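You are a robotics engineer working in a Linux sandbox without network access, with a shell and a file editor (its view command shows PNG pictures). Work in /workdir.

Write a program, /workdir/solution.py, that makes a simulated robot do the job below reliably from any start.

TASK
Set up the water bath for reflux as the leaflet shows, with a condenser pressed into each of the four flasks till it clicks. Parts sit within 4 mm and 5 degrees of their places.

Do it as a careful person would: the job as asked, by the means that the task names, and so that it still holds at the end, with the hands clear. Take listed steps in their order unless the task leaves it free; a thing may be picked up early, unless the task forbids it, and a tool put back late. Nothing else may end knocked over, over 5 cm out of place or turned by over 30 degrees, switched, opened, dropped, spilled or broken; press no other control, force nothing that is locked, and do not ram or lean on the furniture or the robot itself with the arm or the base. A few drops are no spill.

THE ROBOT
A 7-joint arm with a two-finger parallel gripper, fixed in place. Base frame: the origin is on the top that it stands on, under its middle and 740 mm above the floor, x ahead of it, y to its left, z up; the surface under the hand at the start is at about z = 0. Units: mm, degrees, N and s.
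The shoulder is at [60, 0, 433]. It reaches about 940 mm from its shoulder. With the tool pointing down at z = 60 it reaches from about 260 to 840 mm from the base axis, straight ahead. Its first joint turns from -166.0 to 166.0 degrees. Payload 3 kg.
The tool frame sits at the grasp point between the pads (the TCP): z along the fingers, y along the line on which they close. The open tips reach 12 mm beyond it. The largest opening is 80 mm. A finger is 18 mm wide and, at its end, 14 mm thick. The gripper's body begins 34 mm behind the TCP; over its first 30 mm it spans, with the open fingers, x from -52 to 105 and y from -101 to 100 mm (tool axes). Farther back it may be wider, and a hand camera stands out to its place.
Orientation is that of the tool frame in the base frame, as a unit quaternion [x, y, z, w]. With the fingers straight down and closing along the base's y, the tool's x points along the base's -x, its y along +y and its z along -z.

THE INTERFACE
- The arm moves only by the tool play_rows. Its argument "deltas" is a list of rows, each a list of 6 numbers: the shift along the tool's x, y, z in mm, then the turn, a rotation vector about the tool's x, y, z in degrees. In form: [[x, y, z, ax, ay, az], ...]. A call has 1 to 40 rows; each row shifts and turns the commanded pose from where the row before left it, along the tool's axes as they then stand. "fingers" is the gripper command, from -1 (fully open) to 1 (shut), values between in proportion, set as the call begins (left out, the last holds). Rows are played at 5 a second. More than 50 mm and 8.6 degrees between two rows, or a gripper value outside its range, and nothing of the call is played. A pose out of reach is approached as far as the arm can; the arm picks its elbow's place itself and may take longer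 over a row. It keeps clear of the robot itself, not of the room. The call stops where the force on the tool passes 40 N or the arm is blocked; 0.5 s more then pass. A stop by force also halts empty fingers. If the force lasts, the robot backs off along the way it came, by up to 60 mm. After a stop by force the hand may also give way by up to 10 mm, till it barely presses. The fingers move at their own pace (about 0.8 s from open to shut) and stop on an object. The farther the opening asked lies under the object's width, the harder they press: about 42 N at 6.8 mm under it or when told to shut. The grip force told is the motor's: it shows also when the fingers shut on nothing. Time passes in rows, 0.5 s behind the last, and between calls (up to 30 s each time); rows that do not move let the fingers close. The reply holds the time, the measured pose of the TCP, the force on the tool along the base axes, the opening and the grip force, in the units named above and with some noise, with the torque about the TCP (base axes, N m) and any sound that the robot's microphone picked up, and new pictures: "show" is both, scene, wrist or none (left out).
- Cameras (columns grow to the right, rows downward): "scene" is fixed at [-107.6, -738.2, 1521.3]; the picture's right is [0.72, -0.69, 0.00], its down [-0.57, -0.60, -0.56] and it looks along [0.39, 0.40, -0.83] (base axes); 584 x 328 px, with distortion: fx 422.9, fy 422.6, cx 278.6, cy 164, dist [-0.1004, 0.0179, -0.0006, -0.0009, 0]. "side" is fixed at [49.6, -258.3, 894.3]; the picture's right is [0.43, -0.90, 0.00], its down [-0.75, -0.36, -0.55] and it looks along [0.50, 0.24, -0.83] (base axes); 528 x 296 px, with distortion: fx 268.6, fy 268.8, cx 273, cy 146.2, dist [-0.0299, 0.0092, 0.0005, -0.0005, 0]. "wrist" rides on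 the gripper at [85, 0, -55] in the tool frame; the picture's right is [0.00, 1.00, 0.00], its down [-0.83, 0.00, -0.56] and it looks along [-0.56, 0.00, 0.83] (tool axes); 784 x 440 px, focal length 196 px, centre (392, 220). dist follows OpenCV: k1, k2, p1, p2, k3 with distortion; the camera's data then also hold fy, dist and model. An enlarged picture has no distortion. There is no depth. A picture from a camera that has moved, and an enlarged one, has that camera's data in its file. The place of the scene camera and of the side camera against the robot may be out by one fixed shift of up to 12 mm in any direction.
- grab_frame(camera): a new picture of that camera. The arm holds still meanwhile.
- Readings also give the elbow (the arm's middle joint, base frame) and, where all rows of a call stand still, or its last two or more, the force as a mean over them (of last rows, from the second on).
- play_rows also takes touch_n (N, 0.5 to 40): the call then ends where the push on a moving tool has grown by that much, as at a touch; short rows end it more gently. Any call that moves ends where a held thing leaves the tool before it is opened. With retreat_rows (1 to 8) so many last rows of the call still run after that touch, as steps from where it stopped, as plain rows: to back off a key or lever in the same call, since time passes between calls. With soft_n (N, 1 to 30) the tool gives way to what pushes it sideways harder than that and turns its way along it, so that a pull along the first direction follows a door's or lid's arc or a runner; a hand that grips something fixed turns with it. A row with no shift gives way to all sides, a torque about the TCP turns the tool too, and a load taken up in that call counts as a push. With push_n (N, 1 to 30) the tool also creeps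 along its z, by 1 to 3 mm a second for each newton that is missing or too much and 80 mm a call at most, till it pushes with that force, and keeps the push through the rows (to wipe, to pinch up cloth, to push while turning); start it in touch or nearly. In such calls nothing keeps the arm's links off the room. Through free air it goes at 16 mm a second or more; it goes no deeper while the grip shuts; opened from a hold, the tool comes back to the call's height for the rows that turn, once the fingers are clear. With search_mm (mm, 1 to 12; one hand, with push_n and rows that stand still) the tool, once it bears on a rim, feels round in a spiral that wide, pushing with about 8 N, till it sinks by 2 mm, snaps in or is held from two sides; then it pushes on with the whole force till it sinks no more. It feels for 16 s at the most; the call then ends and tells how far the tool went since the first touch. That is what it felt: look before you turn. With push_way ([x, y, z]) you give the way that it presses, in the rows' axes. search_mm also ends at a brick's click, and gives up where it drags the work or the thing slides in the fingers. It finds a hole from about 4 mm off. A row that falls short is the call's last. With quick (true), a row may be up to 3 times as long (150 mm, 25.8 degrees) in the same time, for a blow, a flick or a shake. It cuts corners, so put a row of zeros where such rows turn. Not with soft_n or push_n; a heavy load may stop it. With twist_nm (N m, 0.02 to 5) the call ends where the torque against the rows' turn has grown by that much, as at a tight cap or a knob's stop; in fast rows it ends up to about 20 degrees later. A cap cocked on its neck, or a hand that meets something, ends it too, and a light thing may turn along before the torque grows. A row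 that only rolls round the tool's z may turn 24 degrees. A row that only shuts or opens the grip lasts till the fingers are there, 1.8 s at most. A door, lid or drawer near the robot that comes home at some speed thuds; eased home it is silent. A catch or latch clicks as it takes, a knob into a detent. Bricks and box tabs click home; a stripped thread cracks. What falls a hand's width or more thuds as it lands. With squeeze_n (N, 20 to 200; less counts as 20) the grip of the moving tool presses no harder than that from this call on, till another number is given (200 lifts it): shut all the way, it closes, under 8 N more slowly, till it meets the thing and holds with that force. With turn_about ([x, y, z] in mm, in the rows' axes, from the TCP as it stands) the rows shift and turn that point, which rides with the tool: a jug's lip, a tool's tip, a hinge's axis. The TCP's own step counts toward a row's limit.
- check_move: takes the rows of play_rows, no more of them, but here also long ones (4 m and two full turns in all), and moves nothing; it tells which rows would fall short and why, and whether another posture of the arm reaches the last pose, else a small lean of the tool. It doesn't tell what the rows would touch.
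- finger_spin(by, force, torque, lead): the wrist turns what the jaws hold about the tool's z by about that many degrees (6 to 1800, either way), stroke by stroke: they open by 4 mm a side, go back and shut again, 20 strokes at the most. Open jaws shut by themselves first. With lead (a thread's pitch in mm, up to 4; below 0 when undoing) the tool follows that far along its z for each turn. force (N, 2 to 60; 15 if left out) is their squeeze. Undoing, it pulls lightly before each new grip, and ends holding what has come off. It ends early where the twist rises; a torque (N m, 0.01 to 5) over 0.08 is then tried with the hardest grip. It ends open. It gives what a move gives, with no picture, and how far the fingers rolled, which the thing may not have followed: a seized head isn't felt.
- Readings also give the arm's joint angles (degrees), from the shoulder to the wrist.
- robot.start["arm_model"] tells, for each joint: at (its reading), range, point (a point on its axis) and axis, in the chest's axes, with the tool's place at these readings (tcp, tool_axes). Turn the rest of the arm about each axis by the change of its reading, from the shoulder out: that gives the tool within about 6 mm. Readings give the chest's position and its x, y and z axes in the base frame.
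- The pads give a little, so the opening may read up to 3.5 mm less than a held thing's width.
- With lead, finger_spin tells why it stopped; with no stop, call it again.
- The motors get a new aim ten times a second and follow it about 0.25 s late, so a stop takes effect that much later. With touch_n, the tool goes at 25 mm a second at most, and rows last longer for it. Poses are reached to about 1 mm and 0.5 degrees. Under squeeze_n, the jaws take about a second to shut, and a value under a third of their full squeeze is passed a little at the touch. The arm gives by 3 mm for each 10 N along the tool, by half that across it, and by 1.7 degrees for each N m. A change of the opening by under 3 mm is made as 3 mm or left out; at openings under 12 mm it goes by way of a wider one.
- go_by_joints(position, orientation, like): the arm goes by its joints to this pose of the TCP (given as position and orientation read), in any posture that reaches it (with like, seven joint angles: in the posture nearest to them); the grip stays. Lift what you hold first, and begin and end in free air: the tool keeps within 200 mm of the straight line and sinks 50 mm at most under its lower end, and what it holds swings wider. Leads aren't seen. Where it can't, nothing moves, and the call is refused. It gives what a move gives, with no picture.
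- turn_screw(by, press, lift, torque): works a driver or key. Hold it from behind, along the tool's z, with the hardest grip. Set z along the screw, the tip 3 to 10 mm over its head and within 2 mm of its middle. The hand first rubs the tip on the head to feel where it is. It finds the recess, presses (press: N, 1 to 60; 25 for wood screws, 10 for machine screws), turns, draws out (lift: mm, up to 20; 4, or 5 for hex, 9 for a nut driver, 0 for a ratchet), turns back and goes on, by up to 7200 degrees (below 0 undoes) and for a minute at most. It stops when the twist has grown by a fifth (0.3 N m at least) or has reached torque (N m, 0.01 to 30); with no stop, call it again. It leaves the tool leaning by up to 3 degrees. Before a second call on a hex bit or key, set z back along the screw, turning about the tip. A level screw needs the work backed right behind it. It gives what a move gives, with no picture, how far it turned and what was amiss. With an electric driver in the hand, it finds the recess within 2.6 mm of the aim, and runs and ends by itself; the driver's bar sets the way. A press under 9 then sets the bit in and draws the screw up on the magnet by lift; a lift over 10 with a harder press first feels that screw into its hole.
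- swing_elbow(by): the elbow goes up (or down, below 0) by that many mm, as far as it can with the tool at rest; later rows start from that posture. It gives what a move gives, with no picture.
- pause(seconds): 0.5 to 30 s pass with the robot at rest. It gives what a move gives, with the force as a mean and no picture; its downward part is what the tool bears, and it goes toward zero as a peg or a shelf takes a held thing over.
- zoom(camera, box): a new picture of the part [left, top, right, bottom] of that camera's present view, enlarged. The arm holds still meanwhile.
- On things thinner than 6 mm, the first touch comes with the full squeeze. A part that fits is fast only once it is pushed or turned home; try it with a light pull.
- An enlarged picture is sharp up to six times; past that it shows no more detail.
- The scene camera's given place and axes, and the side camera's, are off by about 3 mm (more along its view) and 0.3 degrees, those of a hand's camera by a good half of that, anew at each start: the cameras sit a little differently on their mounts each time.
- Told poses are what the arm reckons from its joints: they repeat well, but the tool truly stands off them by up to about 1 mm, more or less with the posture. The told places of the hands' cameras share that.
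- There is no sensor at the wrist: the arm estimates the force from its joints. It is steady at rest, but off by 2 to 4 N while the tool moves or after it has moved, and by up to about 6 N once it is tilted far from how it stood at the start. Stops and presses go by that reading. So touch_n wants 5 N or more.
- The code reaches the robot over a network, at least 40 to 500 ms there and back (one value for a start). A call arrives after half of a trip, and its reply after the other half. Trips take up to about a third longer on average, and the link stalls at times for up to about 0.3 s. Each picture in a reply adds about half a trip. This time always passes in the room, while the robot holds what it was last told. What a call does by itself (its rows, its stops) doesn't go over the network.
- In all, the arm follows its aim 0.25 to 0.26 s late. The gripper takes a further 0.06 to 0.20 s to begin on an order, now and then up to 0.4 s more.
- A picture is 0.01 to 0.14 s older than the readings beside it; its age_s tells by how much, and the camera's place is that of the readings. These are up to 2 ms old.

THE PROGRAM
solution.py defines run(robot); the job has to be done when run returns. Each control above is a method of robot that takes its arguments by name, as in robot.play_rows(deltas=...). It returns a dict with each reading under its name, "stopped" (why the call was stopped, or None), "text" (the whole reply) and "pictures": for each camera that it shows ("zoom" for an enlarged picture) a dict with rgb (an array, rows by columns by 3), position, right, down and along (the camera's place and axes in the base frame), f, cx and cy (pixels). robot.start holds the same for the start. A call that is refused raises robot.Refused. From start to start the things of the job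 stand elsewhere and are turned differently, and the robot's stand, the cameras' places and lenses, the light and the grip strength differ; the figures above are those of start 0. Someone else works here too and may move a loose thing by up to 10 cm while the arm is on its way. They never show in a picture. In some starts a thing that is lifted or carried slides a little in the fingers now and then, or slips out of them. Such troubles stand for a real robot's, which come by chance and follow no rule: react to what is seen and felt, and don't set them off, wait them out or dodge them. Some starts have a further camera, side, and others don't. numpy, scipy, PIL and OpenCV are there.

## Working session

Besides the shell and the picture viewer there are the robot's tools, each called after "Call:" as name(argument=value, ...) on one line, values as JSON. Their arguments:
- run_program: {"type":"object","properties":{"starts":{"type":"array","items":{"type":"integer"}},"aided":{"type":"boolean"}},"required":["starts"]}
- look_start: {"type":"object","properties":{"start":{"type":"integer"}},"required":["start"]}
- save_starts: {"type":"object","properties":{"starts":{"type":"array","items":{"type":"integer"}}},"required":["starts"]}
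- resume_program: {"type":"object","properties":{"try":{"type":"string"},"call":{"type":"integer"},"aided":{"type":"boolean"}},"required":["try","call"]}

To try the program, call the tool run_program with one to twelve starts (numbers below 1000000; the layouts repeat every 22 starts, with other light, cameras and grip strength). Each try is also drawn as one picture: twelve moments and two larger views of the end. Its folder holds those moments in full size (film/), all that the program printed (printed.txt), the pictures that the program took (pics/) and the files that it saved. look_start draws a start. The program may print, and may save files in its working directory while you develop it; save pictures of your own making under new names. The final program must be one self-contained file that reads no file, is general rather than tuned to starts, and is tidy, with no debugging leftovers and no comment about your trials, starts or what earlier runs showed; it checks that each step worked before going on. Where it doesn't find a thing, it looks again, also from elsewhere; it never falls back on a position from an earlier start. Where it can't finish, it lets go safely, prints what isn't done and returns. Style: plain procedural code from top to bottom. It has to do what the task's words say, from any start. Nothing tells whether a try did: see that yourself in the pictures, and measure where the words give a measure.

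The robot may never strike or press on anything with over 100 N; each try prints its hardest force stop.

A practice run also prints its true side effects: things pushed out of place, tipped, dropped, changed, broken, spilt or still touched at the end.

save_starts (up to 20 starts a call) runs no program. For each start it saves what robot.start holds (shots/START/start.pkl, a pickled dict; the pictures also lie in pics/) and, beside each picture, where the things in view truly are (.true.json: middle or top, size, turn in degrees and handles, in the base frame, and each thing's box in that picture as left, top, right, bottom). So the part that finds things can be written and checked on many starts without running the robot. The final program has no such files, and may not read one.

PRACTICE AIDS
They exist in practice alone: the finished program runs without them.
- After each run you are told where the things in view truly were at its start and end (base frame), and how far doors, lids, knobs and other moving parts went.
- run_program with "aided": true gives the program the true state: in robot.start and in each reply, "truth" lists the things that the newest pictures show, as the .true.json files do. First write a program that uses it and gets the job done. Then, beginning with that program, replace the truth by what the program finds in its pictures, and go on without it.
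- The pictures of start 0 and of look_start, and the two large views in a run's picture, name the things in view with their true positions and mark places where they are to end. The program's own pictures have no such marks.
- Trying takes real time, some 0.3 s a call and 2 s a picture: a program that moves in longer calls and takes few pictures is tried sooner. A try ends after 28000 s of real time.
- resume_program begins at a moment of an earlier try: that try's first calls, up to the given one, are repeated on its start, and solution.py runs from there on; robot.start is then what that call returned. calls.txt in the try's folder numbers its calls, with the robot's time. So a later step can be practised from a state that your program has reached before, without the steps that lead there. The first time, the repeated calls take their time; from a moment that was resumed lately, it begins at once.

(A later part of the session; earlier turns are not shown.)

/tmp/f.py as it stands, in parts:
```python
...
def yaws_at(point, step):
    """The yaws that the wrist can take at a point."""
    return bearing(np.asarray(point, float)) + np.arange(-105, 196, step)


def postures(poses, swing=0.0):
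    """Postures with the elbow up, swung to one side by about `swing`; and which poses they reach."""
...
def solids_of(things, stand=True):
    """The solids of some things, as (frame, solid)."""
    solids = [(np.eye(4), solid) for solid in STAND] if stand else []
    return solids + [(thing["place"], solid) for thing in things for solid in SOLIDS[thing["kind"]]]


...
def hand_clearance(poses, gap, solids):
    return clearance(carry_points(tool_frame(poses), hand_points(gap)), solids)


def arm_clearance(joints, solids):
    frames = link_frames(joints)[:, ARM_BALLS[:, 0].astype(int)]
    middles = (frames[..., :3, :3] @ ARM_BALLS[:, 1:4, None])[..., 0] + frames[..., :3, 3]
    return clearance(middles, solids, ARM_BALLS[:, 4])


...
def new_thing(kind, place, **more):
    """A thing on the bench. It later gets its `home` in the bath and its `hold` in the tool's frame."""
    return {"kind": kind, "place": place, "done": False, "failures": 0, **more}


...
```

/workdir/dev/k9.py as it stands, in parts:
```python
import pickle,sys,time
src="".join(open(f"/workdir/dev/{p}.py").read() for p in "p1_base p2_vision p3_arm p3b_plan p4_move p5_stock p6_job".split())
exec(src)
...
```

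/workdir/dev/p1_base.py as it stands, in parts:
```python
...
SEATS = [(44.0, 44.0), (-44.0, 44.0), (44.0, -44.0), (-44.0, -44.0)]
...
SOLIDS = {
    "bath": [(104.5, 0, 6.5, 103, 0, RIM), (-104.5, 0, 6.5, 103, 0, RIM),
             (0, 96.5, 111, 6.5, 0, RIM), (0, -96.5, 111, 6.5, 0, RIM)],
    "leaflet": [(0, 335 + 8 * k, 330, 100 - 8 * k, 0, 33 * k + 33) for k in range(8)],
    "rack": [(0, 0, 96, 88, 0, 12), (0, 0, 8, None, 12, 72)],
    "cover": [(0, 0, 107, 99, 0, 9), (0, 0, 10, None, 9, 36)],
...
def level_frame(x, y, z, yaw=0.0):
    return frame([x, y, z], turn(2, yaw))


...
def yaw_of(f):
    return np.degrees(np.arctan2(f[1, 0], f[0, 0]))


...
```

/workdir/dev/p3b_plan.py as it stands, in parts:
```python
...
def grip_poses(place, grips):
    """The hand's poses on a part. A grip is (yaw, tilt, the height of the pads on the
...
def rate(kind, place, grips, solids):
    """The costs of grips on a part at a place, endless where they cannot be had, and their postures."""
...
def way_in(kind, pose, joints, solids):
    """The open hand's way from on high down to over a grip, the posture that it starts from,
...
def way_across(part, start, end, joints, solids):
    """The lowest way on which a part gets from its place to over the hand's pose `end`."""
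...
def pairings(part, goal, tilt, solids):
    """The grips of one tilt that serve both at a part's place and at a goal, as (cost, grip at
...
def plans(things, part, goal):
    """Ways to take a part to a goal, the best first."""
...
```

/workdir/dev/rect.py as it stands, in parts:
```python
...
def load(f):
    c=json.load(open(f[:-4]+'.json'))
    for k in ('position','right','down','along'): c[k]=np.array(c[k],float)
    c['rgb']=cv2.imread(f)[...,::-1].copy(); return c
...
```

```bash
cd /workdir && cp -r dev dev_old7; nproc; cat summary.txt | head -30; cat dev/vt.py | head -50; cat dev/log.py
```

```text
2
===== 0 [438.2, 208.2, 343.7] [0.0, 1.0, 0.0, 0.0] [7.0, -13.7, 22.0, 146.9, 7.1, 46.1, 23.5] [-0.2, -0.1, 433.0]
   scene [-107.6 -738.2 1521.3] [ 0.3896  0.4042 -0.8275] 422.9 (328, 584, 3) [-0.1004  0.0179 -0.0006 -0.0009  0.    ]
   wrist [353.6 209.  398.2] [ 5.629e-01 -3.000e-04 -8.265e-01] 195.8 (440, 784, 3) None
   side [  49.6 -258.3  894.3] [ 0.498   0.236  -0.8344] 268.6 (296, 528, 3) [-0.0299  0.0092  0.0005 -0.0005  0.    ]
      air condenser [((698, 191, 124), 157), ((744, 171, 124), 157), ((790, 151, 124), 157), ((836, 132, 124), 157)] [30.0, 30.0, 176.0]
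      bath cover [((273, -43, 18), -2)] [214.0, 198.0, 36.0]
      bath thermometer [((886, 110, 101), 157)] [18.0, 18.0, 181.0]
      cover ring [((451, -82, 12), 177), ((552, -105, 12), 172), ((671, -117, 12), -178), ((798, -98, 12), 171)] [78.0, 78.0, 23.0]
      flask rack [((269, 175, 36), -2)] [192.0, 176.0, 72.0]
      leaflet [((496, 390, 133), 0)] [420.0, 193.0, 265.0]
      reflux flask [((705, 6, 55), -179), ((794, 8, 55), 169), ((904, -85, 55), -173), ((920, 4, 55), 175)] [64.0, 64.0, 110.0]
===== 1 [78.5, 411.9, 342.1] [0.0, 1.0, 0.0, 0.0] [66.4, -17.0, 21.5, 150.3, 8.6, 45.9, 81.0] [0.0, 0.1, 433.1]
   scene [1361.4  468.6  981.5] [-0.7417 -0.0745 -0.6666] 422.9 (328, 584, 3) [-0.1004  0.0179 -0.0006 -0.0009  0.    ]
   wrist [ -6.  411.3 396.8] [ 5.616e-01  2.000e-04 -8.274e-01] 195.8 (440, 784, 3) None
   side [ 215.9 -242.7  806.5] [ 0.1853  0.6195 -0.7628] 277.8 (296, 528, 3) [-0.0299  0.0092  0.0005 -0.0005  0.    ]
      air condenser [((280, 625, 124), -155), ((325, 645, 124), -155), ((371, 666, 124), -155), ((416, 687, 124), -155)] [30.0, 30.0, 176.0]
      bath cover [((239, 156, 18), 47)] [214.0, 198.0, 36.0]
      bath thermometer [((466, 710, 101), -155)] [18.0, 18.0, 181.0]
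      cover ring [((404, 248, 12), -141), ((464, 327, 12), -135), ((570, 401, 12), -134), ((638, 483, 12), -144)] [78.0, 78.0, 23.0]
      flask rack [((56, 318, 36), 51)] [192.0, 176.0, 72.0]
      leaflet [((86, 673, 133), 43)] [420.0, 193.0, 265.0]
      reflux flask [((456, 473, 55), -108), ((515, 586, 55), -99), ((614, 661, 55), -140), ((724, 564, 55), -145)] [64.0, 64.0, 110.0]
===== 2 [470.3, 249.6, 284.6] [0.001, 1.0, 0.0, 0.0] [31.0, 2.0, 0.4, 140.6, 0.0, 37.5, 31.4] [0.1, 0.1, 433.0]
   scene [  53.6 -301.5  894.4] [ 0.4868  0.2751 -0.8291] 304.5 (328, 584, 3) [-0.1004  0.0179 -0.0006 -0.0009  0.    ]
   wrist [384.4 250.1 339.2] [ 5.622e-01 -8.000e-04 -8.270e-01] 195.8 (440, 784, 3) None
   side [1179.8 -519.6 1164.1] [-0.4679  0.401  -0.7875] 386.7 (296, 528, 3) [-0.0299  0.0092  0.0005 -0.0005  0.    ]
      air condenser [((692, 162, 124), -161), ((739, 178, 124), -161), ((787, 195, 124), -161), ((834, 211, 124), -161)] [30.0, 30.0, 176.0]
      bath cover [((267, -39, 18), 6)] [214.0, 198.0, 36.0]
      bath thermometer [((886, 230, 101), -161)] [18.0, 18.0, 181.0]
      cover ring [((447, -116, 12), -178), ((565, -100, 12), -177), ((676, -85, 12), -160), ((813, -104, 12), -164)] [78.0, 78.0, 23.0]
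import json,glob,pickle,sys
exec(open('/workdir/dev/p1_base.py').read()); exec(open('/workdir/dev/p2_vision.py').read()); exec(open('/workdir/dev/p3_arm.py').read()); exec(open('/workdir/dev/p3b_plan.py').read())
np.set_printoptions(precision=2,suppress=True,linewidth=180)
def raw(f):
    c=json.load(open(f[:-4]+'.json')); c['rgb']=cv2.imread(f)[...,::-1].copy(); return c
def pic(f,gap=80,mount=np.eye(4),bloom=0.7):
    d=f.rsplit('/',1)[0]
    p=develop(raw(f),white_of(raw(d+'/000_wrist.png')['rgb']),mount,bloom); hide_hand(p,gap); p['file']=f; return p
def draw(p,kind,place,crop=True,size=360,span=1.2,mask=False):
    im=cv2.imread(p['file']) if 'file' in p else p['bgr'].copy()
    if mask: im[p['hidden']>0]//=2
    e=find_edges(p,kind,place,span)
    if e is None: return np.zeros((size,size,3),np.uint8)
    px=project(p,carry_points(place,e['points']))[0]
    lo,hi=px.min(0),px.max(0); c=(lo+hi)/2; h=(hi-lo).max()*0.6+6; s=size/(2*h)
    M=np.array([[s,0,size/2-s*c[0]],[0,s,size/2-s*c[1]]])
    im=cv2.warpAffine(im,M,(size,size),flags=cv2.INTER_CUBIC)
    ok=agreement(p,place,e)
    for q,o in zip(px,ok):
        u=(M@[q[0],q[1],1]*16).astype(int); cv2.circle(im,(int(u[0]),int(u[1])),20,(0,255,0) if o>.5 else (0,0,255),-1,cv2.LINE_AA,4)
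    return im
def grid(ims,cols):
    ims=list(ims)
    while len(ims)%cols: ims.append(ims[0]*0)
    return np.vstack([np.hstack(ims[i:i+cols]) for i in range(0,len(ims),cols)])
def label(im,t):
    cv2.putText(im,t,(3,13),0,0.45,(0,255,255),1,cv2.LINE_AA); return im
def logs(d): return pickle.load(open(f'/workdir/runs/{d}/log.pkl','rb'))
def lpic(e):
    r=dict(e['raw']); bgr=cv2.imdecode(r['rgb'],1); r['rgb']=bgr[...,::-1]
    p=develop(r,e['white'],e['mount'],e['bloom']); hide_hand(p,e['reply']['finger_gap']); p['bgr']=bgr; return p
NAMES = {'condenser': 'air condenser', 'cover': 'bath cover', 'thermometer': 'bath thermometer', 'ring': 'cover ring', 'rack': 'flask rack', 'flask': 'reflux flask', 'neck': 'reflux flask', 'belly': 'reflux flask'}
def truths(e): 
    t=e['truth']; return (t['things'] if isinstance(t,dict) else t) or []
def middle(kind,place): return (place@[0,0,SOLIDS[kind][-1][5]/2,1])[:3]
def nearest(e,kind,place):
    c=[t for t in truths(e) if t['name']==NAMES[kind]]
    return min(c,key=lambda t:np.linalg.norm(middle(kind,place)-t['centre'])) if c else None
def others(e): return solids_of([t for t in e['things'] if t['kind']!='leaflet' and not (t['kind']==e['part']['kind'] and np.allclose(t['place'],e['part']['place']))])


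# ---- development only
import pickle, sys, time, traceback
NAMES = {'condenser': 'air condenser', 'cover': 'bath cover', 'thermometer': 'bath thermometer', 'ring': 'cover ring', 'rack': 'flask rack', 'flask': 'reflux flask', 'holder': 'condenser holder', 'neck': 'reflux flask', 'belly': 'reflux flask'}
LOG = []
OUT = open('log.txt', 'w')
STATE = None


class Spy:
    def __init__(self, robot):
        self.robot, self.start, self.Refused, self.truth, self.raw, self.n = robot, robot.start, robot.Refused, None, None, 0

    def __getattr__(self, name):
        def call(**kw):
            r = getattr(self.robot, name)(**kw)
            self.n += 1
            if r.get('pictures'):
                self.truth = r.get('truth')
                self.raw = dict(list(r['pictures'].values())[0])
            if r.get('stopped') and 'as much as was asked' not in r['stopped']:
                print('   stop:', self.n, name, r['stopped'][:250], file=OUT)
            for line in r['text'].split('\n'):
                if 'sound' in line.lower() or 'heard' in line.lower():
                    print('   ', self.n, line[:150], file=OUT)
            return r
        return call


def note(job, label, part=None, shoot=False, whole=False, **info):
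    spy = job['robot']
    if label == 'check' and info['text'] is None:
        return
    if shoot and (spy.truth or spy.start.get('truth')) is not None:
        p = part['place'] if 'place' not in info else info['place']
        snap(job, None if whole else carry_points(p, part_points(part['kind']) * [1.3, 1.3, 1] - [0, 0, 15]))
    else:
        shoot = False
    s = '%3d %4.0fs %s' % (spy.n, job['reply']['time'], label)
    truth = spy.truth['things'] if isinstance(spy.truth, dict) else spy.truth
    if part is not None:
        s += ' ' + part['kind']
        top = SOLIDS[part['kind']][-1][5] / 2
        mid = (info.get('place', part['place']) @ [0, 0, top, 1])[:3]
        near = [t for t in truth or [] if t['name'] == NAMES[part['kind']]]
        if near and (shoot or label in ('hand', 'hover', 'after', 'sight', 'grip')):
            t = min(near, key=lambda t: np.linalg.norm(mid - t['centre']))
            s += ' true%s tilt%s err%s' % (np.round(t['centre']).astype(int).tolist(), t['tilt'], (mid - t['centre']).round(1).tolist())
            if part['kind'] not in ROUND:
                s += ' yawerr %.1f' % wrap(yaw_of(info.get('place', part['place'])) - t['yaw'], 180)
        if 'place' in info:
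            s += ' lean %.1f' % lean_of(info['place'])
            if label in ('hand', 'hover', 'after', 'sight'):
                s += ' moved%s' % (mid - (part['place'] @ [0, 0, top, 1])[:3]).round(1).tolist()
        if 'goal' in info:
            s += ' togoal%s' % (info['place'][:3, 3] - info['goal'][:3, 3]).round(1).tolist()
        if label in ('grip', 'down', 'press', 'entry', 'set', 'TROUBLE'):
            s += ' gap %.1f F%s lag%s' % (job['reply']['finger_gap'], np.round(job['reply']['contact_force'], 0).tolist(), (job['tool'][:3, 3] - job['aim'][:3, 3]).round(1).tolist())
    elif label == 'stock':
        s += ' ' + ' '.join('%s%d' % (k[:2], len(things_of(job, k, False))) for k in LOOSE)
    elif 'place' in info:
        s += ' %s %.2f' % (info['place'][:3, 3].round(1).tolist(), yaw_of(info['place']))
    for k, v in info.items():
        if k not in ('place', 'goal', 'centre', 'half', 'height') and v is not None:
            s += ' %s=%s' % (k, ('TOUCH' if 'as much as was asked' in v else v) if isinstance(v, str) else np.round(np.asarray(v, float), 2 if np.size(v) < 4 else 0).tolist())
    print(s, file=OUT, flush=True)
    if label == 'TROUBLE' and part is None:
        print(s[:110])
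    raw = dict(spy.raw or {})
    if label in ('hover', 'hand', 'after', 'stock', 'sight') or shoot:
        raw['rgb'] = cv2.imencode('.png', raw['rgb'][..., ::-1])[1]
    else:
        raw = None
    LOG.append(dict({k: v for k, v in info.items() if k not in ("mount", "bloom")}, label=label, n=spy.n, raw=raw, truth=truth, part=part and dict(part), things=[dict(t) for t in job['things']], reply={k: v for k, v in job['reply'].items() if k != 'pictures'},
                    **{k: job[k] for k in ('tool', 'aim', 'pose', 'mount', 'bloom', 'white', 'joints')}))


plain_run = run
MODE = None


def fresh(robot):
    spy = Spy(robot)
    first = spy.grab_frame(camera='wrist')['pictures']['wrist']
    job = {"robot": spy, "mount": np.eye(4), "bloom": 0.6, "white": white_of(first["rgb"]), "clicks": 0, "things": [], "spots": []}
    job["lens"] = develop(first, job["white"])
    heed(job, spy.pause(seconds=0.5))
    job["pose"], job["aim"] = true_pose(job), job["tool"]
    glide(job, [at_height(job["pose"], max(HIGH, job['pose'][2]))], fingers=-1)
    find_bath(job)
    return job


def rest_of(job, last=99):
    seats = sorted(SEATS, key=lambda seat: -radius_of(carry_points(job["bath"], [(*seat, 0)])[0]))
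    for kind, count in STEPS[:last]:
        spots = seats if count == 4 else [PORT if kind == "thermometer" else (0, 0)]
        for spot in spots[len(things_of(job, kind, True)):]:
            install(job, kind, job["bath"] @ level_frame(*spot, SEATING[kind]["foot"]))
    rise(job)


def three_in(robot, spots):
    job = fresh(robot)
    seats = sorted(SEATS, key=lambda seat: -radius_of(carry_points(job["bath"], [(*seat, 0)])[0]))
    for kind, spot in [('rack', (0, 0))] + [('flask', s) for s in seats[:3]]:
        home = job["bath"] @ level_frame(*spot, SEATING[kind]["foot"])
        job['things'].append(new_thing(kind, home, home=home, done=True))
    job['spots'] = [np.array([*s, 0.0]) for s in spots]
    return job


def run(robot):
    try:
        if STATE:
            job = dict(pickle.loads(bytes.fromhex(STATE)), robot=Spy(robot), clicks=0)
            job.setdefault('spots', [])
            job['robot'].n = job['n']
            job['lens']['hidden'] = np.zeros((440, 784), np.uint8)
            heed(job, robot.start)
            rest_of(job)
        elif MODE:
            MODE(robot)
        else:
            plain_run(Spy(robot))
    except Exception:
        print(traceback.format_exc())
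    pickle.dump(LOG, open('log.pkl', 'wb'))
```

```bash
cd /workdir && cat > dev/lay.py <<'E'
# layouts from the saved truths
import json,glob,sys,time,pickle
src="".join(open(f"/workdir/dev/{p}.py").read() for p in "p1_base p2_vision p3_arm p3b_plan p4_move p5_stock p6_job".split())
exec(src)
np.set_printoptions(precision=1,suppress=True,linewidth=180)
KINDS={'air condenser':'condenser','bath cover':'cover','bath thermometer':'thermometer','cover ring':'ring','flask rack':'rack','reflux flask':'flask'}
def layout(s):
    seen=[]
    for f in sorted(glob.glob(f'/workdir/shots/{s}/pics/*.true.json')):
        for t in json.load(open(f))['things']:
            if t['name'] in KINDS and not any(np.linalg.norm(np.subtract(t['centre'],u['centre']))<8 for u in seen): seen.append(t)
    return seen
E
grep -n "BATHS\|baths" dev/*.py | head; sed -n 1,30p dev/m6.py | cut -c1-200
```

```text
exec(open('/workdir/dev/vt.py').read())
import time
for s in range(22):
    p=pic(f'shots/{s}/pics/000_wrist.png'); t=time.time()
    f=detect(p,'bath',p['camera'][:3,3]+[150,0,0],450)
    print(s,[(round(float(a),2),b[:2,3].round(),round(yaw_of(b))) for a,b in f],round(time.time()-t,1))
```

```bash
cd /workdir && export OMP_NUM_THREADS=1 && cat > dev/n1.py <<'E'
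exec(open('/workdir/dev/lay.py').read())
rng=np.random.default_rng(int(sys.argv[1]))
def scene(s,bath,rng,j=1.0):
    things=[new_thing(k,bath,done=True) for k in('bath','leaflet')]
    L=layout(s); cover=None
    for t in L:
        k=KINDS[t['name']]
        if k in('cover','ring'):
            things.append(new_thing(k,level_frame(*(np.array(t['centre'][:2])+rng.normal(0,j,2)),0,t['yaw']+rng.normal(0,.3))))
            if k=='cover': cover=things[-1]
    things.append(new_thing('rack',bath@level_frame(0,0,26),done=True))
    for s_ in SEATS: things.append(new_thing('flask',bath@level_frame(*s_,30),done=True))
    return things,cover
bath=level_frame(510,80,0)
for i in range(8):
    things,cover=scene(16,bath,rng)
    t=time.time(); p=next(plans(things,cover,bath@level_frame(0,0,99)),None)
    print(cover['place'][:2,3],round(yaw_of(cover['place']),1),p and (p['grip'],p['joints']),round(time.time()-t,1),flush=True)
E
python3 dev/n1.py 0; grep -n "cover" runs/021_start60/log.txt | head
```

```text
[238.1 -28.1] -3.8 (array([174.,  37.,  30.,   0.]), array([ -32.5,  -43.1,   23.7,  159.1,    7.6,   98.3, -195.4])) 9.4
[237.3 -28.5] -4.1 (array([ -6.1, -37. ,  30. ,   0. ]), array([ 16.7, -43.2, -23.5, 159.1,  -9.6,  98.9,  12.3])) 32.1
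[237.  -28.2] -4.0 (array([ -6.1, -37. ,  30. ,   0. ]), array([ 16.8, -43.3, -23.4, 159.2,  -9.6,  98.9,  12.3])) 30.0
[237.7 -26.5] -3.4 (array([174.5,  37. ,  30. ,   0. ]), array([ -32. ,  -43.3,   23.7,  159.2,    7.6,   98.3, -195.5])) 10.3
[237.6 -29.2] -3.5 (array([173.7,  37. ,  30. ,   0. ]), array([ -32.8,  -43.2,   23.7,  159.2,    7.6,   98.3, -195.5])) 9.8
[236.7 -28.7] -3.7 (array([ -6.2, -37. ,  30. ,   0. ]), array([ 16.6, -43.3, -23.4, 159.2,  -9.6,  99. ,  12.3])) 34.7
[237.7 -26.4] -4.1 (array([ -5.5, -37. ,  30. ,   0. ]), array([ 17.4, -43.2, -23.5, 159.1,  -9.6,  98.9,  12.3])) 31.8
[236.7 -28.7] -3.8 (array([ -6.2, -37. ,  30. ,   0. ]), array([ 16.6, -43.3, -23.4, 159.2,  -9.6,  99. ,  12.3])) 33.0grep: runs/021_start60/log.txt: No such file or directory
```

```bash
cd /workdir && export OMP_NUM_THREADS=1 && cat > dev/n2.py <<'E'
exec(open('/workdir/dev/n1.py').read().split("bath=level_frame")[0])
bath=level_frame(510,80,0)
things,cover=scene(16,bath,rng,0)
cover['place']=level_frame(float(sys.argv[2]),float(sys.argv[3]),0,-4)
goal=bath@level_frame(0,0,99)
solids=solids_of([t for t in things if t is not cover])
for tilt in (0, 7, 14, 19, 23, 27, 30, 33, 37, 41, 46, 51, 56):
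    t=time.time()
    yaws=yaws_at(cover['place'][:3,3],15 if tilt<15 else 6)
    grips=np.stack(np.meshgrid(yaws, sorted({tilt, -tilt}), (26,30), (0,5) if tilt>15 else 0, indexing="ij"), -1).reshape(-1, 4)
    poses=grip_poses(cover['place'],grips)
    take,j=rate('cover',cover['place'],grips,solids)
    there=postures(poses)[1]
    own=hand_clearance(poses,44,[(cover['place'],s) for s in SOLIDS['cover']])>0.8
    hand=hand_clearance(poses,44,solids)>-1.5
    o=sorted(pairings(cover,goal,tilt,solids),key=lambda o:o[0])
    print(tilt,len(grips),'ik',there.sum(),'+own',(there&own).sum(),'+hand',(there&own&hand).sum(),'take',np.isfinite(take).sum(),'pair',len(o),round(time.time()-t,1))
    for c,g,e,jt in o[:5]:
        start,end=grip_poses(cover['place'],[g])[0],grip_poses(goal,[e])[0]
        t=time.time()
        down,top,jj=way_in('cover',start,jt,solids)
        across=down and way_across(cover,start,end,jj,solids)
        print('    ',round(c),g,jt,'in',bool(down),'across',bool(across),'room',hand_clearance(start[None],44,solids),arm_clearance(jt[None],solids),round(time.time()-t,1))
E
python3 dev/n2.py 0 236.5 -28
```

```text
0 42 ik 0 +own 0 +hand 0 take 0 pair 0 0.1
7 84 ik 0 +own 0 +hand 0 take 0 pair 0 0.2
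14 84 ik 30 +own 30 +hand 22 take 18 pair 18 0.4
     107 [171.  14.  26.   0.] [  -9.    39.4   -0.   170.6   -0.   -15.9 -180. ] in False across False room [15.1] [11.1] 0.0
     111 [171.  14.  30.   0.] [  -9.    38.3   -0.   171.    -0.   -15.2 -180. ] in False across False room [19.1] [11.7] 0.0
     118 [156.  14.  30.   0.] [ -25.8   40.2   18.1  169.6   30.1  -16.8 -194.4] in False across False room [19.1] [23.3] 0.0
     122 [-39. -14.  30.   0.] [-36.9  42.8  25.3 169.1  36.7 -19.4 -10.6] in False across False room [12.2] [28.] 0.0
     124 [141.  14.  30.   0.] [ -36.9   42.8   25.3  169.1   36.7  -19.4 -190.6] in False across False room [12.2] [28.] 0.0
19 408 ik 134 +own 134 +hand 70 take 99 pair 99 1.5
     94 [174.  19.  26.   0.] [  -6.8   37.2   -1.9  168.6   -3.    -6.8 -179.5] in False across False room [14.6] [30.9] 0.0
     97 [180.  19.  26.   0.] [  -2.2   37.4   -5.8  168.5   -9.1   -7.  -178.5] in False across False room [14.6] [31.] 0.0
     99 [174.  19.  30.   0.] [  -6.7   36.1   -1.9  169.1   -3.1   -6.2 -179.5] in False across False room [18.6] [30.9] 0.0
     100 [180.  19.  30.   0.] [  -2.2   36.3   -5.9  169.    -9.3   -6.4 -178.4] in False across False room [18.6] [31.] 0.0
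     101 [168.  19.  26.   0.] [ -11.3   37.2    1.9  168.6    3.    -6.8 -180.5] in False across False room [14.6] [30.9] 0.0
23 408 ik 87 +own 87 +hand 63 take 119 pair 119 1.6
     89 [174.  23.  26.   0.] [  -7.    36.2   -1.7  166.7   -3.4    0.1 -179.2] in False across False room [14.2] [40.] 0.2
     92 [180.  23.  26.   0.] [  -3.    36.3   -5.1  166.6  -10.2   -0.  -177.6] in False across False room [14.2] [40.] 0.2
     93 [174.  23.  30.   0.] [  -7.    35.1   -1.7  167.2   -3.4    0.7 -179.2] in False across False room [18.2] [40.] 0.2
     95 [180.  23.  30.   0.] [  -3.1   35.2   -5.1  167.1  -10.3    0.6 -177.5] in True across False room [18.2] [40.] 2.4
     96 [ -6. -23.  26.   0.] [ -7.   36.2  -1.7 166.7  -3.4   0.1   0.8] in False across False room [14.2] [40.] 0.2
27 408 ik 87 +own 87 +hand 54 take 123 pair 101 1.7
     85 [174.  27.  26.   0.] [  -7.4   35.6   -1.3  164.6   -3.5    6.8 -179. ] in True across False room [13.9] [40.] 2.7
     87 [180.  27.  26.   0.] [  -4.1   35.7   -4.   164.5  -10.6    6.7 -177.1] in True across False room [13.9] [40.] 2.5
     87 [174.  27.  30.   0.] [  -7.4   34.6   -1.3  165.1   -3.6    7.3 -179. ] in False across False room [17.9] [40.] 0.2
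     90 [180.  27.  30.   0.] [  -4.2   34.7   -4.   165.   -10.7    7.3 -177.1] in False across False room [17.9] [40.] 0.2
     93 [ -6. -27.  26.   0.] [ -7.4  35.6  -1.3 164.6  -3.5   6.8   1. ] in True across True room [13.9] [40.] 2.4
30 408 ik 105 +own 105 +hand 54 take 126 pair 85 1.8
     81 [174.  30.  30.   0.] [ -22.2   35.2    3.7  161.7  -33.9   15.1 -157.4] in True across False room [17.7] [40.] 2.4
     81 [174.  30.  26.   0.] [  -7.6   35.5   -1.1  162.9   -3.5   11.5 -179. ] in True across False room [13.7] [40.] 2.5
     82 [180.  30.  26.   0.] [ -19.6   36.2    2.2  160.6  -39.9   15.6 -156.1] in True across False room [13.7] [40.] 2.1
     83 [180.  30.  30.   0.] [ -20.2   35.2    2.8  161.1  -39.7   16.2 -156.4] in True across False room [17.7] [40.] 2.4
     90 [168.  30.  26.   0.] [ -10.4   35.5    1.1  162.9    3.5   11.5 -181. ] in True across False room [13.7] [40.] 2.6
33 408 ik 218 +own 218 +hand 129 take 129 pair 86 1.8
     76 [174.  33.  30.   0.] [ -25.    35.7    6.6  160.   -32.4   20.  -158.5] in True across False room [17.6] [40.] 2.6
     78 [174.  33.  26.   0.] [ -24.5   36.6    6.1  159.5  -32.7   19.5 -158.3] in True across False room [13.6] [40.] 2.6
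     78 [180.  33.  30.   0.] [ -23.1   35.6    6.   159.5  -37.8   21.1 -157.7] in True across False room [17.6] [40.] 2.5
     80 [180.  33.  26.   0.] [ -22.6   36.6    5.5  159.1  -38.1   20.6 -157.4] in True across False room [13.6] [40.] 2.7
     86 [ -6. -33.  30.   0.] [-25.   35.7   6.6 160.  -32.4  20.   21.5] in True across True room [17.6] [40.] 2.4
37 408 ik 236 +own 208 +hand 112 take 112 pair 46 1.8
     75 [174.  37.  30.   0.] [ -27.1   36.6    9.4  157.7  -29.8   26.  -160.3] in False across False room [11.9] [40.] 0.2
     76 [180.  37.  30.   0.] [ -25.5   36.6    9.2  157.3  -35.    27.2 -159.4] in True across False room [11.9] [40.] 2.6
     83 [ -6. -37.  30.   0.] [ 10.9  36.6  -9.7 158.1  24.6  24.9 -18.8] in True across True room [17.4] [40.] 2.4
     85 [ -0. -37.  30.   0.] [-25.5  36.6   9.2 157.3 -35.   27.2  20.6] in True across True room [17.4] [40.] 2.3
     87 [132.  37.  30.   5.] [ -22.7   35.7    5.7  158.4   39.3   23.6 -190.3] in True across True room [11.9] [27.6] 2.4
41 408 ik 248 +own 173 +hand 89 take 89 pair 15 1.7
     85 [ -6. -41.  30.   0.] [ -8.2  36.3  -0.2 156.4  -3.1  28.4   0.8] in True across True room [17.3] [33.7] 2.4
     85 [ -0. -41.  30.   0.] [ -6.5  36.3  -0.6 156.4  -9.1  28.4   2.5] in True across True room [17.3] [32.2] 2.4
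     98 [-12. -41.  30.   0.] [ -9.8  36.3   0.2 156.4   3.1  28.4  -0.8] in True across True room [17.3] [37.2] 2.4
     100 [ -6. -41.  30.   5.] [ -8.2  36.3  -0.2 155.6  -3.   29.1   0.8] in True across True room [17.3] [29.3] 2.5
     114 [ -6. -41.  26.   0.] [ -8.2  37.2  -0.2 155.9  -3.1  27.9   0.9] in True across True room [13.3] [32.5] 2.4
46 408 ik 267 +own 168 +hand 88 take 88 pair 6 1.8
     108 [ -6. -46.  30.   0.] [ -8.4  37.9   0.1 152.9  -3.   35.3   0.9] in True across True room [17.3] [23.5] 2.6
     108 [-12. -46.  30.   0.] [ -9.6  37.9  -0.1 152.9   3.   35.3  -0.9] in True across True room [17.3] [27.7] 2.5
     108 [ -0. -46.  30.   0.] [ -7.2  37.9   0.3 152.9  -8.9  35.4   2.6] in True across True room [17.3] [21.5] 2.5
     111 [ -6. -46.  30.   5.] [ -8.4  37.9   0.2 152.1  -2.9  36.    0.8] in True across True room [17.3] [19.] 2.6
     134 [  6. -46.  30.   0.] [ -5.8  37.9   0.4 153.  -14.5  35.5   4.1] in True across True room [17.3] [21.8] 2.7
51 408 ik 283 +own 177 +hand 92 take 90 pair 0 2.0
56 408 ik 322 +own 99 +hand 50 take 27 pair 0 2.0
```

```bash
cd /workdir && ls runs/039_start133/film; awk 'NR>=140 && NR<=330' runs/039_start133/calls.txt | awk '{printf "%s:%s:%s ", $1, $2, substr($4,1,2)}'; echo; ls runs/039_start133/pics | grep png | tr '\n' ' '; cat dev/mont.py
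```

```text
00_0s.png
01_45s.png
02_85s.png
03_135s.png
04_192s.png
05_280s.png
06_362s.png
07_517s.png
08_722s.png
09_912s.png
10_1070s.png
11_1234s.png
140:240.7:pl 141:242.9:pl 142:243.0:zo 143:248.3:pl 144:249.5:pl 145:249.6:zo 146:250.5:zo 147:253.2:pl 148:254.2:pl 149:255.8:pl 150:257.1:pl 151:258.4:pl 152:260.0:pl 153:260.1:zo 154:263.5:pl 155:268.2:go 156:269.3:pa 157:269.4:zo 158:274.6:go 159:275.7:pa 160:275.8:zo 161:279.9:go 162:281.0:pa 163:281.1:zo 164:285.6:go 165:286.6:pa 166:286.8:zo 167:289.7:go 168:290.8:pa 169:290.9:zo 170:296.3:go 171:297.4:pa 172:297.5:zo 173:301.6:go 174:302.9:pa 175:302.9:zo 176:308.2:go 177:309.3:pa 178:309.4:zo 179:315.2:go 180:316.3:pa 181:316.4:zo 182:323.1:go 183:324.2:pa 184:324.3:zo 185:343.1:go 186:344.2:pa 187:344.3:zo 188:359.8:go 189:359.9:ch 190:361.5:pl 191:361.6:zo 192:363.2:pl 193:365.6:pl 194:366.8:pl 195:367.8:pl 196:369.6:pl 197:370.6:pl 198:370.7:zo 199:374.5:pl 200:374.6:zo 201:382.0:ch 202:387.6:pl 203:391.2:pl 204:399.8:pl 205:401.0:pl 206:408.8:pl 207:408.9:zo 208:414.3:pl 209:414.4:zo 210:416.7:pl 211:417.7:pl 212:419.3:pl 213:420.7:pl 214:423.0:pl 215:424.4:pl 216:425.9:pl 217:427.8:pl 218:430.0:go 219:431.1:pa 220:431.2:zo 221:445.5:go 222:446.6:pa 223:446.7:zo 224:461.8:go 225:461.9:ch 226:464.3:pl 227:464.4:zo 228:466.0:pl 229:468.4:pl 230:469.6:pl 231:470.6:pl 232:472.4:pl 233:473.4:pl 234:473.5:zo 235:477.4:pl 236:477.5:zo 237:490.9:zo 238:496.3:pl 239:496.4:zo 240:498.6:pl 241:499.6:pl 242:501.4:pl 243:501.5:zo 244:503.9:pl 245:504.9:pl 246:512.9:pl 247:514.1:pl 248:514.2:zo 249:516.4:pl 250:517.3:pl 251:525.3:pl 252:526.4:pl 253:527.8:pl 254:529.4:pl 255:531.2:pl 256:533.7:go 257:534.8:pa 258:534.9:zo 259:539.5:go 260:540.6:pa 261:540.7:zo 262:544.2:go 263:545.3:pa 264:545.4:zo 265:548.9:go 266:550.0:pa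 267:550.1:zo 268:553.0:go 269:554.1:pa 270:554.2:zo 271:558.9:go 272:559.9:pa 273:560.1:zo 274:563.8:go 275:564.9:pa 276:565.0:zo 277:569.9:go 278:571.0:pa 279:571.1:zo 280:576.4:go 281:577.5:pa 282:577.6:zo 283:582.6:go 284:583.7:pa 285:583.8:zo 286:596.1:go 287:597.1:pa 288:597.3:zo 289:611.9:go 290:612.0:ch 291:614.4:pl 292:614.5:zo 293:616.0:pl 294:618.2:pl 295:619.4:pl 296:620.4:pl 297:622.3:pl 298:624.5:pl 299:624.6:zo 300:628.2:pl 301:628.3:zo 302:641.8:zo 303:648.3:pl 304:648.4:zo 305:650.8:pl 306:652.0:pl 307:653.8:pl 308:653.9:zo 309:656.2:pl 310:657.2:pl 311:665.2:pl 312:666.3:pl 313:666.4:zo 314:668.7:pl 315:669.7:pl 316:677.7:pl 317:678.9:pl 318:679.9:pl 319:681.5:pl 320:683.3:pl 321:685.8:go 322:686.9:pa 323:687.0:zo 324:691.6:go 325:692.7:pa 326:692.8:zo 327:696.5:go 328:697.6:pa 329:697.8:zo 330:701.3:go 
000_scene.png 000_side.png 000_wrist.png 004_wrist.png 008_zoom.png 010_zoom.png 015_zoom.png 019_zoom.png 021_zoom.png 026_zoom.png 030_zoom.png 034_zoom.png 038_zoom.png 042_zoom.png 047_zoom.png 059_zoom.png 063_zoom.png 069_zoom.png 075_zoom.png 080_zoom.png 085_zoom.png 094_zoom.png 097_zoom.png 098_zoom.png 106_zoom.png 111_zoom.png 115_zoom.png 123_zoom.png 126_zoom.png 127_zoom.png 135_zoom.png 139_zoom.png 144_zoom.png 157_zoom.png 162_zoom.png 169_zoom.png 173_zoom.png 174_zoom.png 181_zoom.png 186_zoom.png 189_zoom.png 193_zoom.png 196_zoom.png 199_zoom.png 203_zoom.png 206_zoom.png 209_zoom.png 213_zoom.png 216_zoom.png 220_zoom.png 225_zoom.png 232_zoom.png 234_zoom.png 243_zoom.png 245_zoom.png 257_zoom.png 260_zoom.png 265_zoom.png 272_zoom.png 274_zoom.png 275_zoom.png 278_zoom.png 282_zoom.png 287_zoom.png 298_zoom.png 301_zoom.png 305_zoom.png 308_zoom.png 311_zoom.png 314_zoom.png 317_zoom.png 320_zoom.png 324_zoom.png 327_zoom.png 330_zoom.png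 335_zoom.png 342_zoom.png 344_zoom.png 345_zoom.png 348_zoom.png 352_zoom.png 357_zoom.png 368_zoom.png 371_zoom.png 374_zoom.png 377_zoom.png 380_zoom.png 383_zoom.png 386_zoom.png 390_zoom.png 393_zoom.png 396_zoom.png 399_zoom.png 404_zoom.png 411_zoom.png 413_zoom.png 414_zoom.png 416_zoom.png 428_zoom.png 431_zoom.png 434_zoom.png 437_zoom.png 440_zoom.png 443_zoom.png 447_zoom.png 450_zoom.png 453_zoom.png 456_zoom.png 459_zoom.png 464_zoom.png 471_zoom.png 473_zoom.png 474_zoom.png 476_zoom.png 488_zoom.png 491_zoom.png 494_zoom.png 497_zoom.png 500_zoom.png 503_zoom.png 506_zoom.png 509_zoom.png 512_zoom.png 516_zoom.png 519_zoom.png 523_zoom.png 527_zoom.png 530_zoom.png 533_zoom.png 536_zoom.png 540_zoom.png 543_zoom.png 546_zoom.png 549_zoom.png 552_zoom.png 555_zoom.png 558_zoom.png 563_zoom.png 567_zoom.png 570_zoom.png 573_zoom.png 576_zoom.png 579_zoom.png 582_zoom.png 585_zoom.png 588_zoom.png 591_zoom.png 595_zoom.png 598_zoom.png 602_zoom.png import sys,cv2,glob,numpy as np
# usage: mont.py out cols width rot files...
out,cols,w,rot=sys.argv[1],int(sys.argv[2]),int(sys.argv[3]),int(sys.argv[4])
ims=[]
for f in sys.argv[5:]:
    i=cv2.imread(f)
    if rot: i=cv2.rotate(i,cv2.ROTATE_180)
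    i=cv2.resize(i,(w,int(w*440/784)),interpolation=cv2.INTER_AREA if w<i.shape[1] else cv2.INTER_CUBIC)
    cv2.putText(i,f.split('/')[-1][:-4],(3,12),0,0.45,(0,255,255),1)
    ims.append(i)
while len(ims)%cols: ims.append(ims[0]*0)
cv2.imwrite(out,np.vstack([np.hstack(ims[i:i+cols]) for i in range(0,len(ims),cols)]))
```

```bash
cd /workdir && P=runs/039_start133/pics; python3 dev/mont.py v/a.png 4 390 0 $(for n in 135 139 144 157 162 169 186 189 216 220 225 232 234 243 245 257 260 265 272 274 275 278 282 287; do echo $P/${n}_zoom.png; done); awk 'NR>=112 && NR<=140' runs/039_start133/calls.txt | awk '{printf "%s:%s:%s ", $1, $2, substr($4,1,2)}'
```

```text
112:194.7:pl 113:197.5:go 114:198.6:pa 115:198.7:zo 116:204.7:go 117:204.8:ch 118:207.0:pl 119:207.1:zo 120:208.6:pl 121:211.0:pl 122:212.2:pl 123:213.2:pl 124:214.3:pl 125:215.6:pl 126:216.9:pl 127:218.5:pl 128:220.7:pl 129:223.0:go 130:224.1:pa 131:224.2:zo 132:231.1:go 133:231.2:ch 134:233.3:pl 135:233.4:zo 136:234.9:pl 137:237.3:pl 138:238.5:pl 139:239.5:pl 140:240.7:pl 
```

View /workdir/v/a.png

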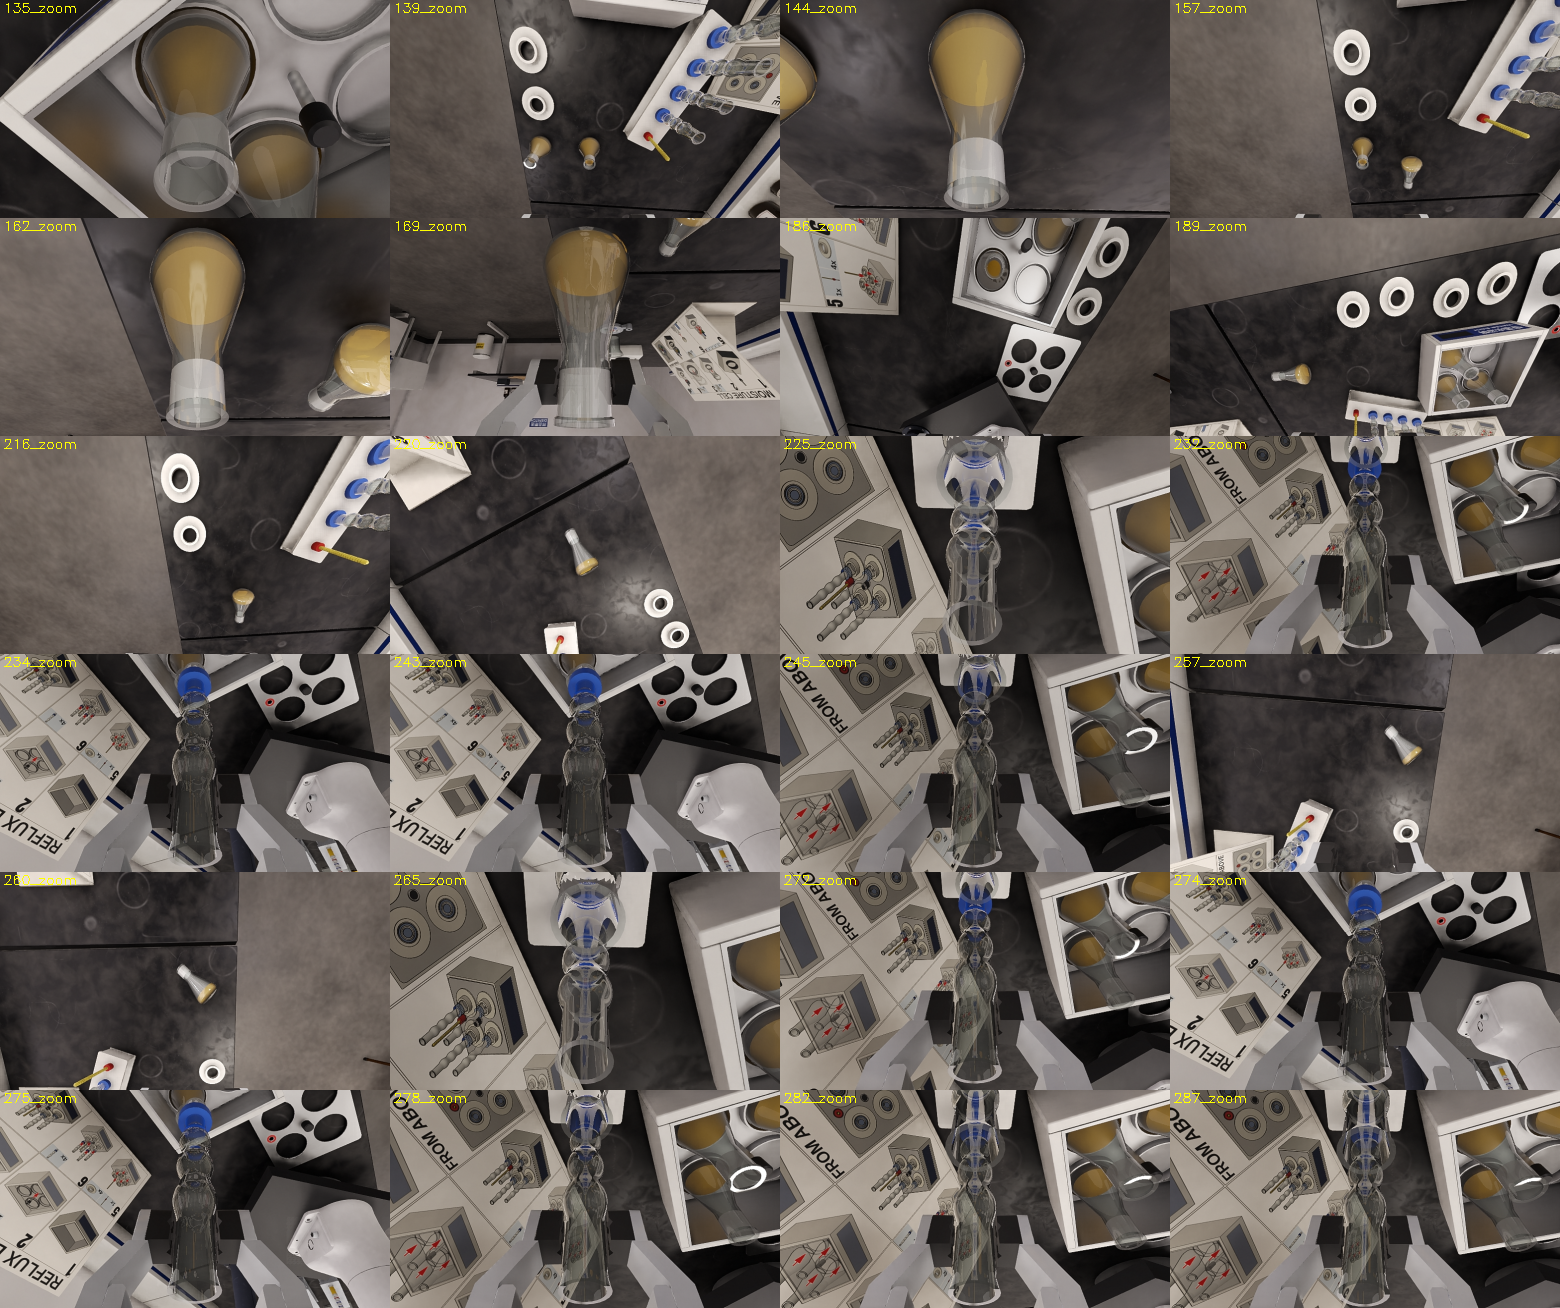

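```bash
cd /workdir && for f in runs/*/log.txt; do grep -n -B3 -i "left the tool\|has left\|slipped out\|leaves the tool" $f | grep -i "TROUBLE\|grip " | cut -c1-170 | sed "s|^|$(echo $f | cut -d/ -f2) |"; done | head -50; ls runs | wc -l; ls runs/*/log.txt | wc -l
```

```text
015_start35 7- 38   76s grip rack true[51, -821, 36] tilt0 err[-0.4, -1.5, 0.2] yawerr 0.4 lean 0.2 gap 16.0 F[0.0, -1.0, 1.0] lag[-0.1, -0.0, 0.2]
015_start35 9: 41   78s TROUBLE rack true[51, -820, 36] tilt0 err[-0.4, -2.4, -0.0] yawerr -0.1 gap 0.0 F[-1.0, 0.0, 1.0] lag[0.0, 0.0, 0.0] text=stopped in row 3: the held thing lef
015_start35 10: 43   82s TROUBLE text=stopped in row 3: the held thing left the tool; the commanded pose is now the measured one
016_start46 13- 59  108s grip rack true[308, 192, 36] tilt0 err[1.3, -0.1, -0.1] yawerr -0.0 lean 0.0 gap 15.4 F[-4.0, 0.0, -0.0] lag[-0.1, -0.1, -0.2]
016_start46 15: 62  112s TROUBLE rack true[301, 249, 40] tilt1 err[8.5, -57.0, -4.0] yawerr 3.9 gap 0.0 F[-0.0, 1.0, 1.0] lag[0.0, 0.0, 0.0] text=stopped in row 11: the held thing le
016_start46 16: 64  114s TROUBLE text=stopped in row 11: the held thing left the tool; the commanded pose is now the measured one
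016_start48 7- 41   73s grip rack true[308, -34, 36] tilt0 err[0.9, -1.5, -0.0] yawerr 0.3 lean 0.0 gap 15.5 F[-0.0, 0.0, 2.0] lag[-0.2, 0.1, 0.3]
016_start48 9: 44   76s TROUBLE rack true[294, 39, 41] tilt1 err[14.9, -74.6, -5.0] yawerr 22.3 gap 0.0 F[-2.0, 0.0, -0.0] lag[0.0, 0.0, 0.0] text=stopped in row 10: the held thing l
016_start48 10: 46   79s TROUBLE text=stopped in row 10: the held thing left the tool; the commanded pose is now the measured one
016_start48 14- 57  107s grip rack true[292, 37, 36] tilt0 err[0.8, -1.2, -0.0] yawerr 0.1 lean 0.0 gap 15.5 F[2.0, 0.0, 2.0] lag[0.1, 0.2, -0.7]
016_start48 16: 60  111s TROUBLE rack true[299, 53, 40] tilt2 err[-6.1, -17.2, -4.0] yawerr -10.9 gap 0.0 F[0.0, 0.0, 2.0] lag[0.0, 0.0, 0.0] text=stopped in row 14: the held thing l
016_start48 17: 62  114s TROUBLE text=stopped in row 14: the held thing left the tool; the commanded pose is now the measured one
016_start48 21- 73  138s grip rack true[297, 51, 36] tilt0 err[-0.2, -1.2, -0.3] yawerr 0.2 lean 0.0 gap 15.8 F[-0.0, 1.0, 0.0] lag[0.1, -0.1, -0.6]
016_start48 23: 76  143s TROUBLE rack true[485, -41, 108] tilt112 err[-188.1, 91.0, -72.0] yawerr 18.2 gap 0.0 F[-0.0, 1.0, 0.0] lag[0.0, 0.0, 0.0] text=stopped in row 14: the held t
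016_start48 24: 78  146s TROUBLE text=stopped in row 14: the held thing left the tool; the commanded pose is now the measured one
019_start48 53-174  297s grip cover true[216, -252, 18] tilt0 err[0.6, -1.2, -0.0] yawerr -0.4 lean 0.2 gap 19.8 F[-0.0, 2.0, 1.0] lag[0.1, -0.4, 0.1]
019_start48 55:178  301s TROUBLE cover true[216, -254, 18] tilt0 err[0.4, 0.8, 0.0] yawerr 0.5 gap 0.0 F[-1.0, 1.0, 2.0] lag[0.0, 0.0, 0.0] text=stopped in row 3: the held thing left
019_start48 56:180  304s TROUBLE text=stopped in row 3: the held thing left the tool; the commanded pose is now the measured one
019_start60 44-152  283s grip flask true[921, 6, 55] tilt0 err[-0.8, -0.5, 0.1] lean 0.0 gap 27.9 F[0.0, 0.0, 0.0] lag[-0.0, -0.1, 0.6]
019_start60 47:156  288s TROUBLE flask true[921, -122, 24] tilt100 err[-0.9, 127.4, 31.0] gap 0.0 F[-0.0, 0.0, -0.0] lag[0.0, 0.0, 0.0] text=stopped in row 7: the held thing left the
019_start60 48:158  292s TROUBLE text=stopped in row 7: the held thing left the tool; the commanded pose is now the measured one
023_start68 110-320  544s grip thermometer true[886, 230, 101] tilt0 err[-0.3, -1.7, -0.3] lean 0.0 gap 6.7 F[0.0, 0.0, -0.0] lag[-0.3, -0.1, -0.1]
023_start68 112:323  547s TROUBLE thermometer true[886, 229, 101] tilt1 err[-0.3, -0.6, -0.5] gap 0.0 F[-0.0, 1.0, 1.0] lag[0.0, 0.0, 0.0] text=stopped in row 8: the held thing left 
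023_start68 113:325  550s TROUBLE text=stopped in row 8: the held thing left the tool; the commanded pose is now the measured one
023_start72 74-229  425s grip ring true[552, -84, 12] tilt0 err[-0.3, -0.9, -0.5] lean 0.1 gap 43.0 F[1.0, -0.0, 1.0] lag[-0.0, 0.2, -0.6]
023_start72 76:233  428s TROUBLE ring true[546, -84, 12] tilt0 err[5.9, -0.9, -0.5] gap 0.0 F[1.0, 0.0, -0.0] lag[0.0, 0.0, 0.0] text=stopped in row 4: the held thing left the tool; 
023_start72 77:235  432s TROUBLE text=stopped in row 4: the held thing left the tool; the commanded pose is now the measured one
023_start72 81-246  450s grip ring true[681, -50, 12] tilt0 err[-0.5, -0.3, -0.5] lean 0.0 gap 43.3 F[0.0, 1.0, 1.0] lag[-0.3, -0.5, -0.6]
023_start72 83:250  453s TROUBLE ring true[677, -50, 12] tilt0 err[3.7, -0.3, -0.5] gap 13.9 F[2.0, -0.0, 2.0] lag[0.0, 0.0, 0.0] text=stopped in row 4: the held thing left the tool;
023_start72 84:252  457s TROUBLE text=stopped in row 4: the held thing left the tool; the commanded pose is now the measured one
023_start72 110-318  562s grip ring true[546, -84, 12] tilt0 err[0.5, -1.1, -0.5] lean 0.1 gap 43.0 F[0.0, 1.0, 1.0] lag[-0.0, 0.1, -0.5]
023_start72 112:322  566s TROUBLE ring true[551, -84, 12] tilt0 err[-4.4, -1.1, -0.5] gap 9.2 F[0.0, 0.0, 0.0] lag[0.0, 0.0, 0.0] text=stopped in row 4: the held thing left the tool;
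023_start72 113:324  570s TROUBLE text=stopped in row 4: the held thing left the tool; the commanded pose is now the measured one
023_start75 54-174  311s grip cover true[246, -46, 18] tilt0 err[-0.9, 0.3, 0.0] yawerr -0.4 lean 0.1 gap 19.5 F[1.0, 2.0, -1.0] lag[0.1, -0.0, 0.5]
023_start75 56:179  316s TROUBLE cover true[253, -48, 18] tilt0 err[-8.0, 2.2, -0.0] yawerr -0.4 gap 0.0 F[0.0, 2.0, -2.0] lag[0.0, 0.0, 0.0] text=stopped in row 3: the held thing le
023_start75 57:181  319s TROUBLE text=stopped in row 3: the held thing left the tool; the commanded pose is now the measured one
025_start69 7- 38   82s grip rack true[257, 181, 36] tilt0 err[0.2, 0.4, 0.1] yawerr -0.5 lean 0.0 gap 15.7 F[-1.0, 3.0, 4.0] lag[0.3, -0.0, -0.0]
025_start69 9: 42   86s TROUBLE rack true[256, 181, 36] tilt0 err[1.1, 0.5, 0.0] yawerr -0.5 gap 0.0 F[-1.0, 1.0, 0.0] lag[0.0, 0.0, 0.0] text=stopped in row 2: the held thing left t
025_start69 10: 44   90s TROUBLE text=stopped in row 2: the held thing left the tool; the commanded pose is now the measured one
035_start11 22- 79  144s grip flask true[162, -392, 55] tilt0 err[-0.3, 0.4, 0.1] lean 0.1 gap 28.1 F[0.0, 0.0, 0.0] lag[0.3, -0.2, -0.3]
122
64
```

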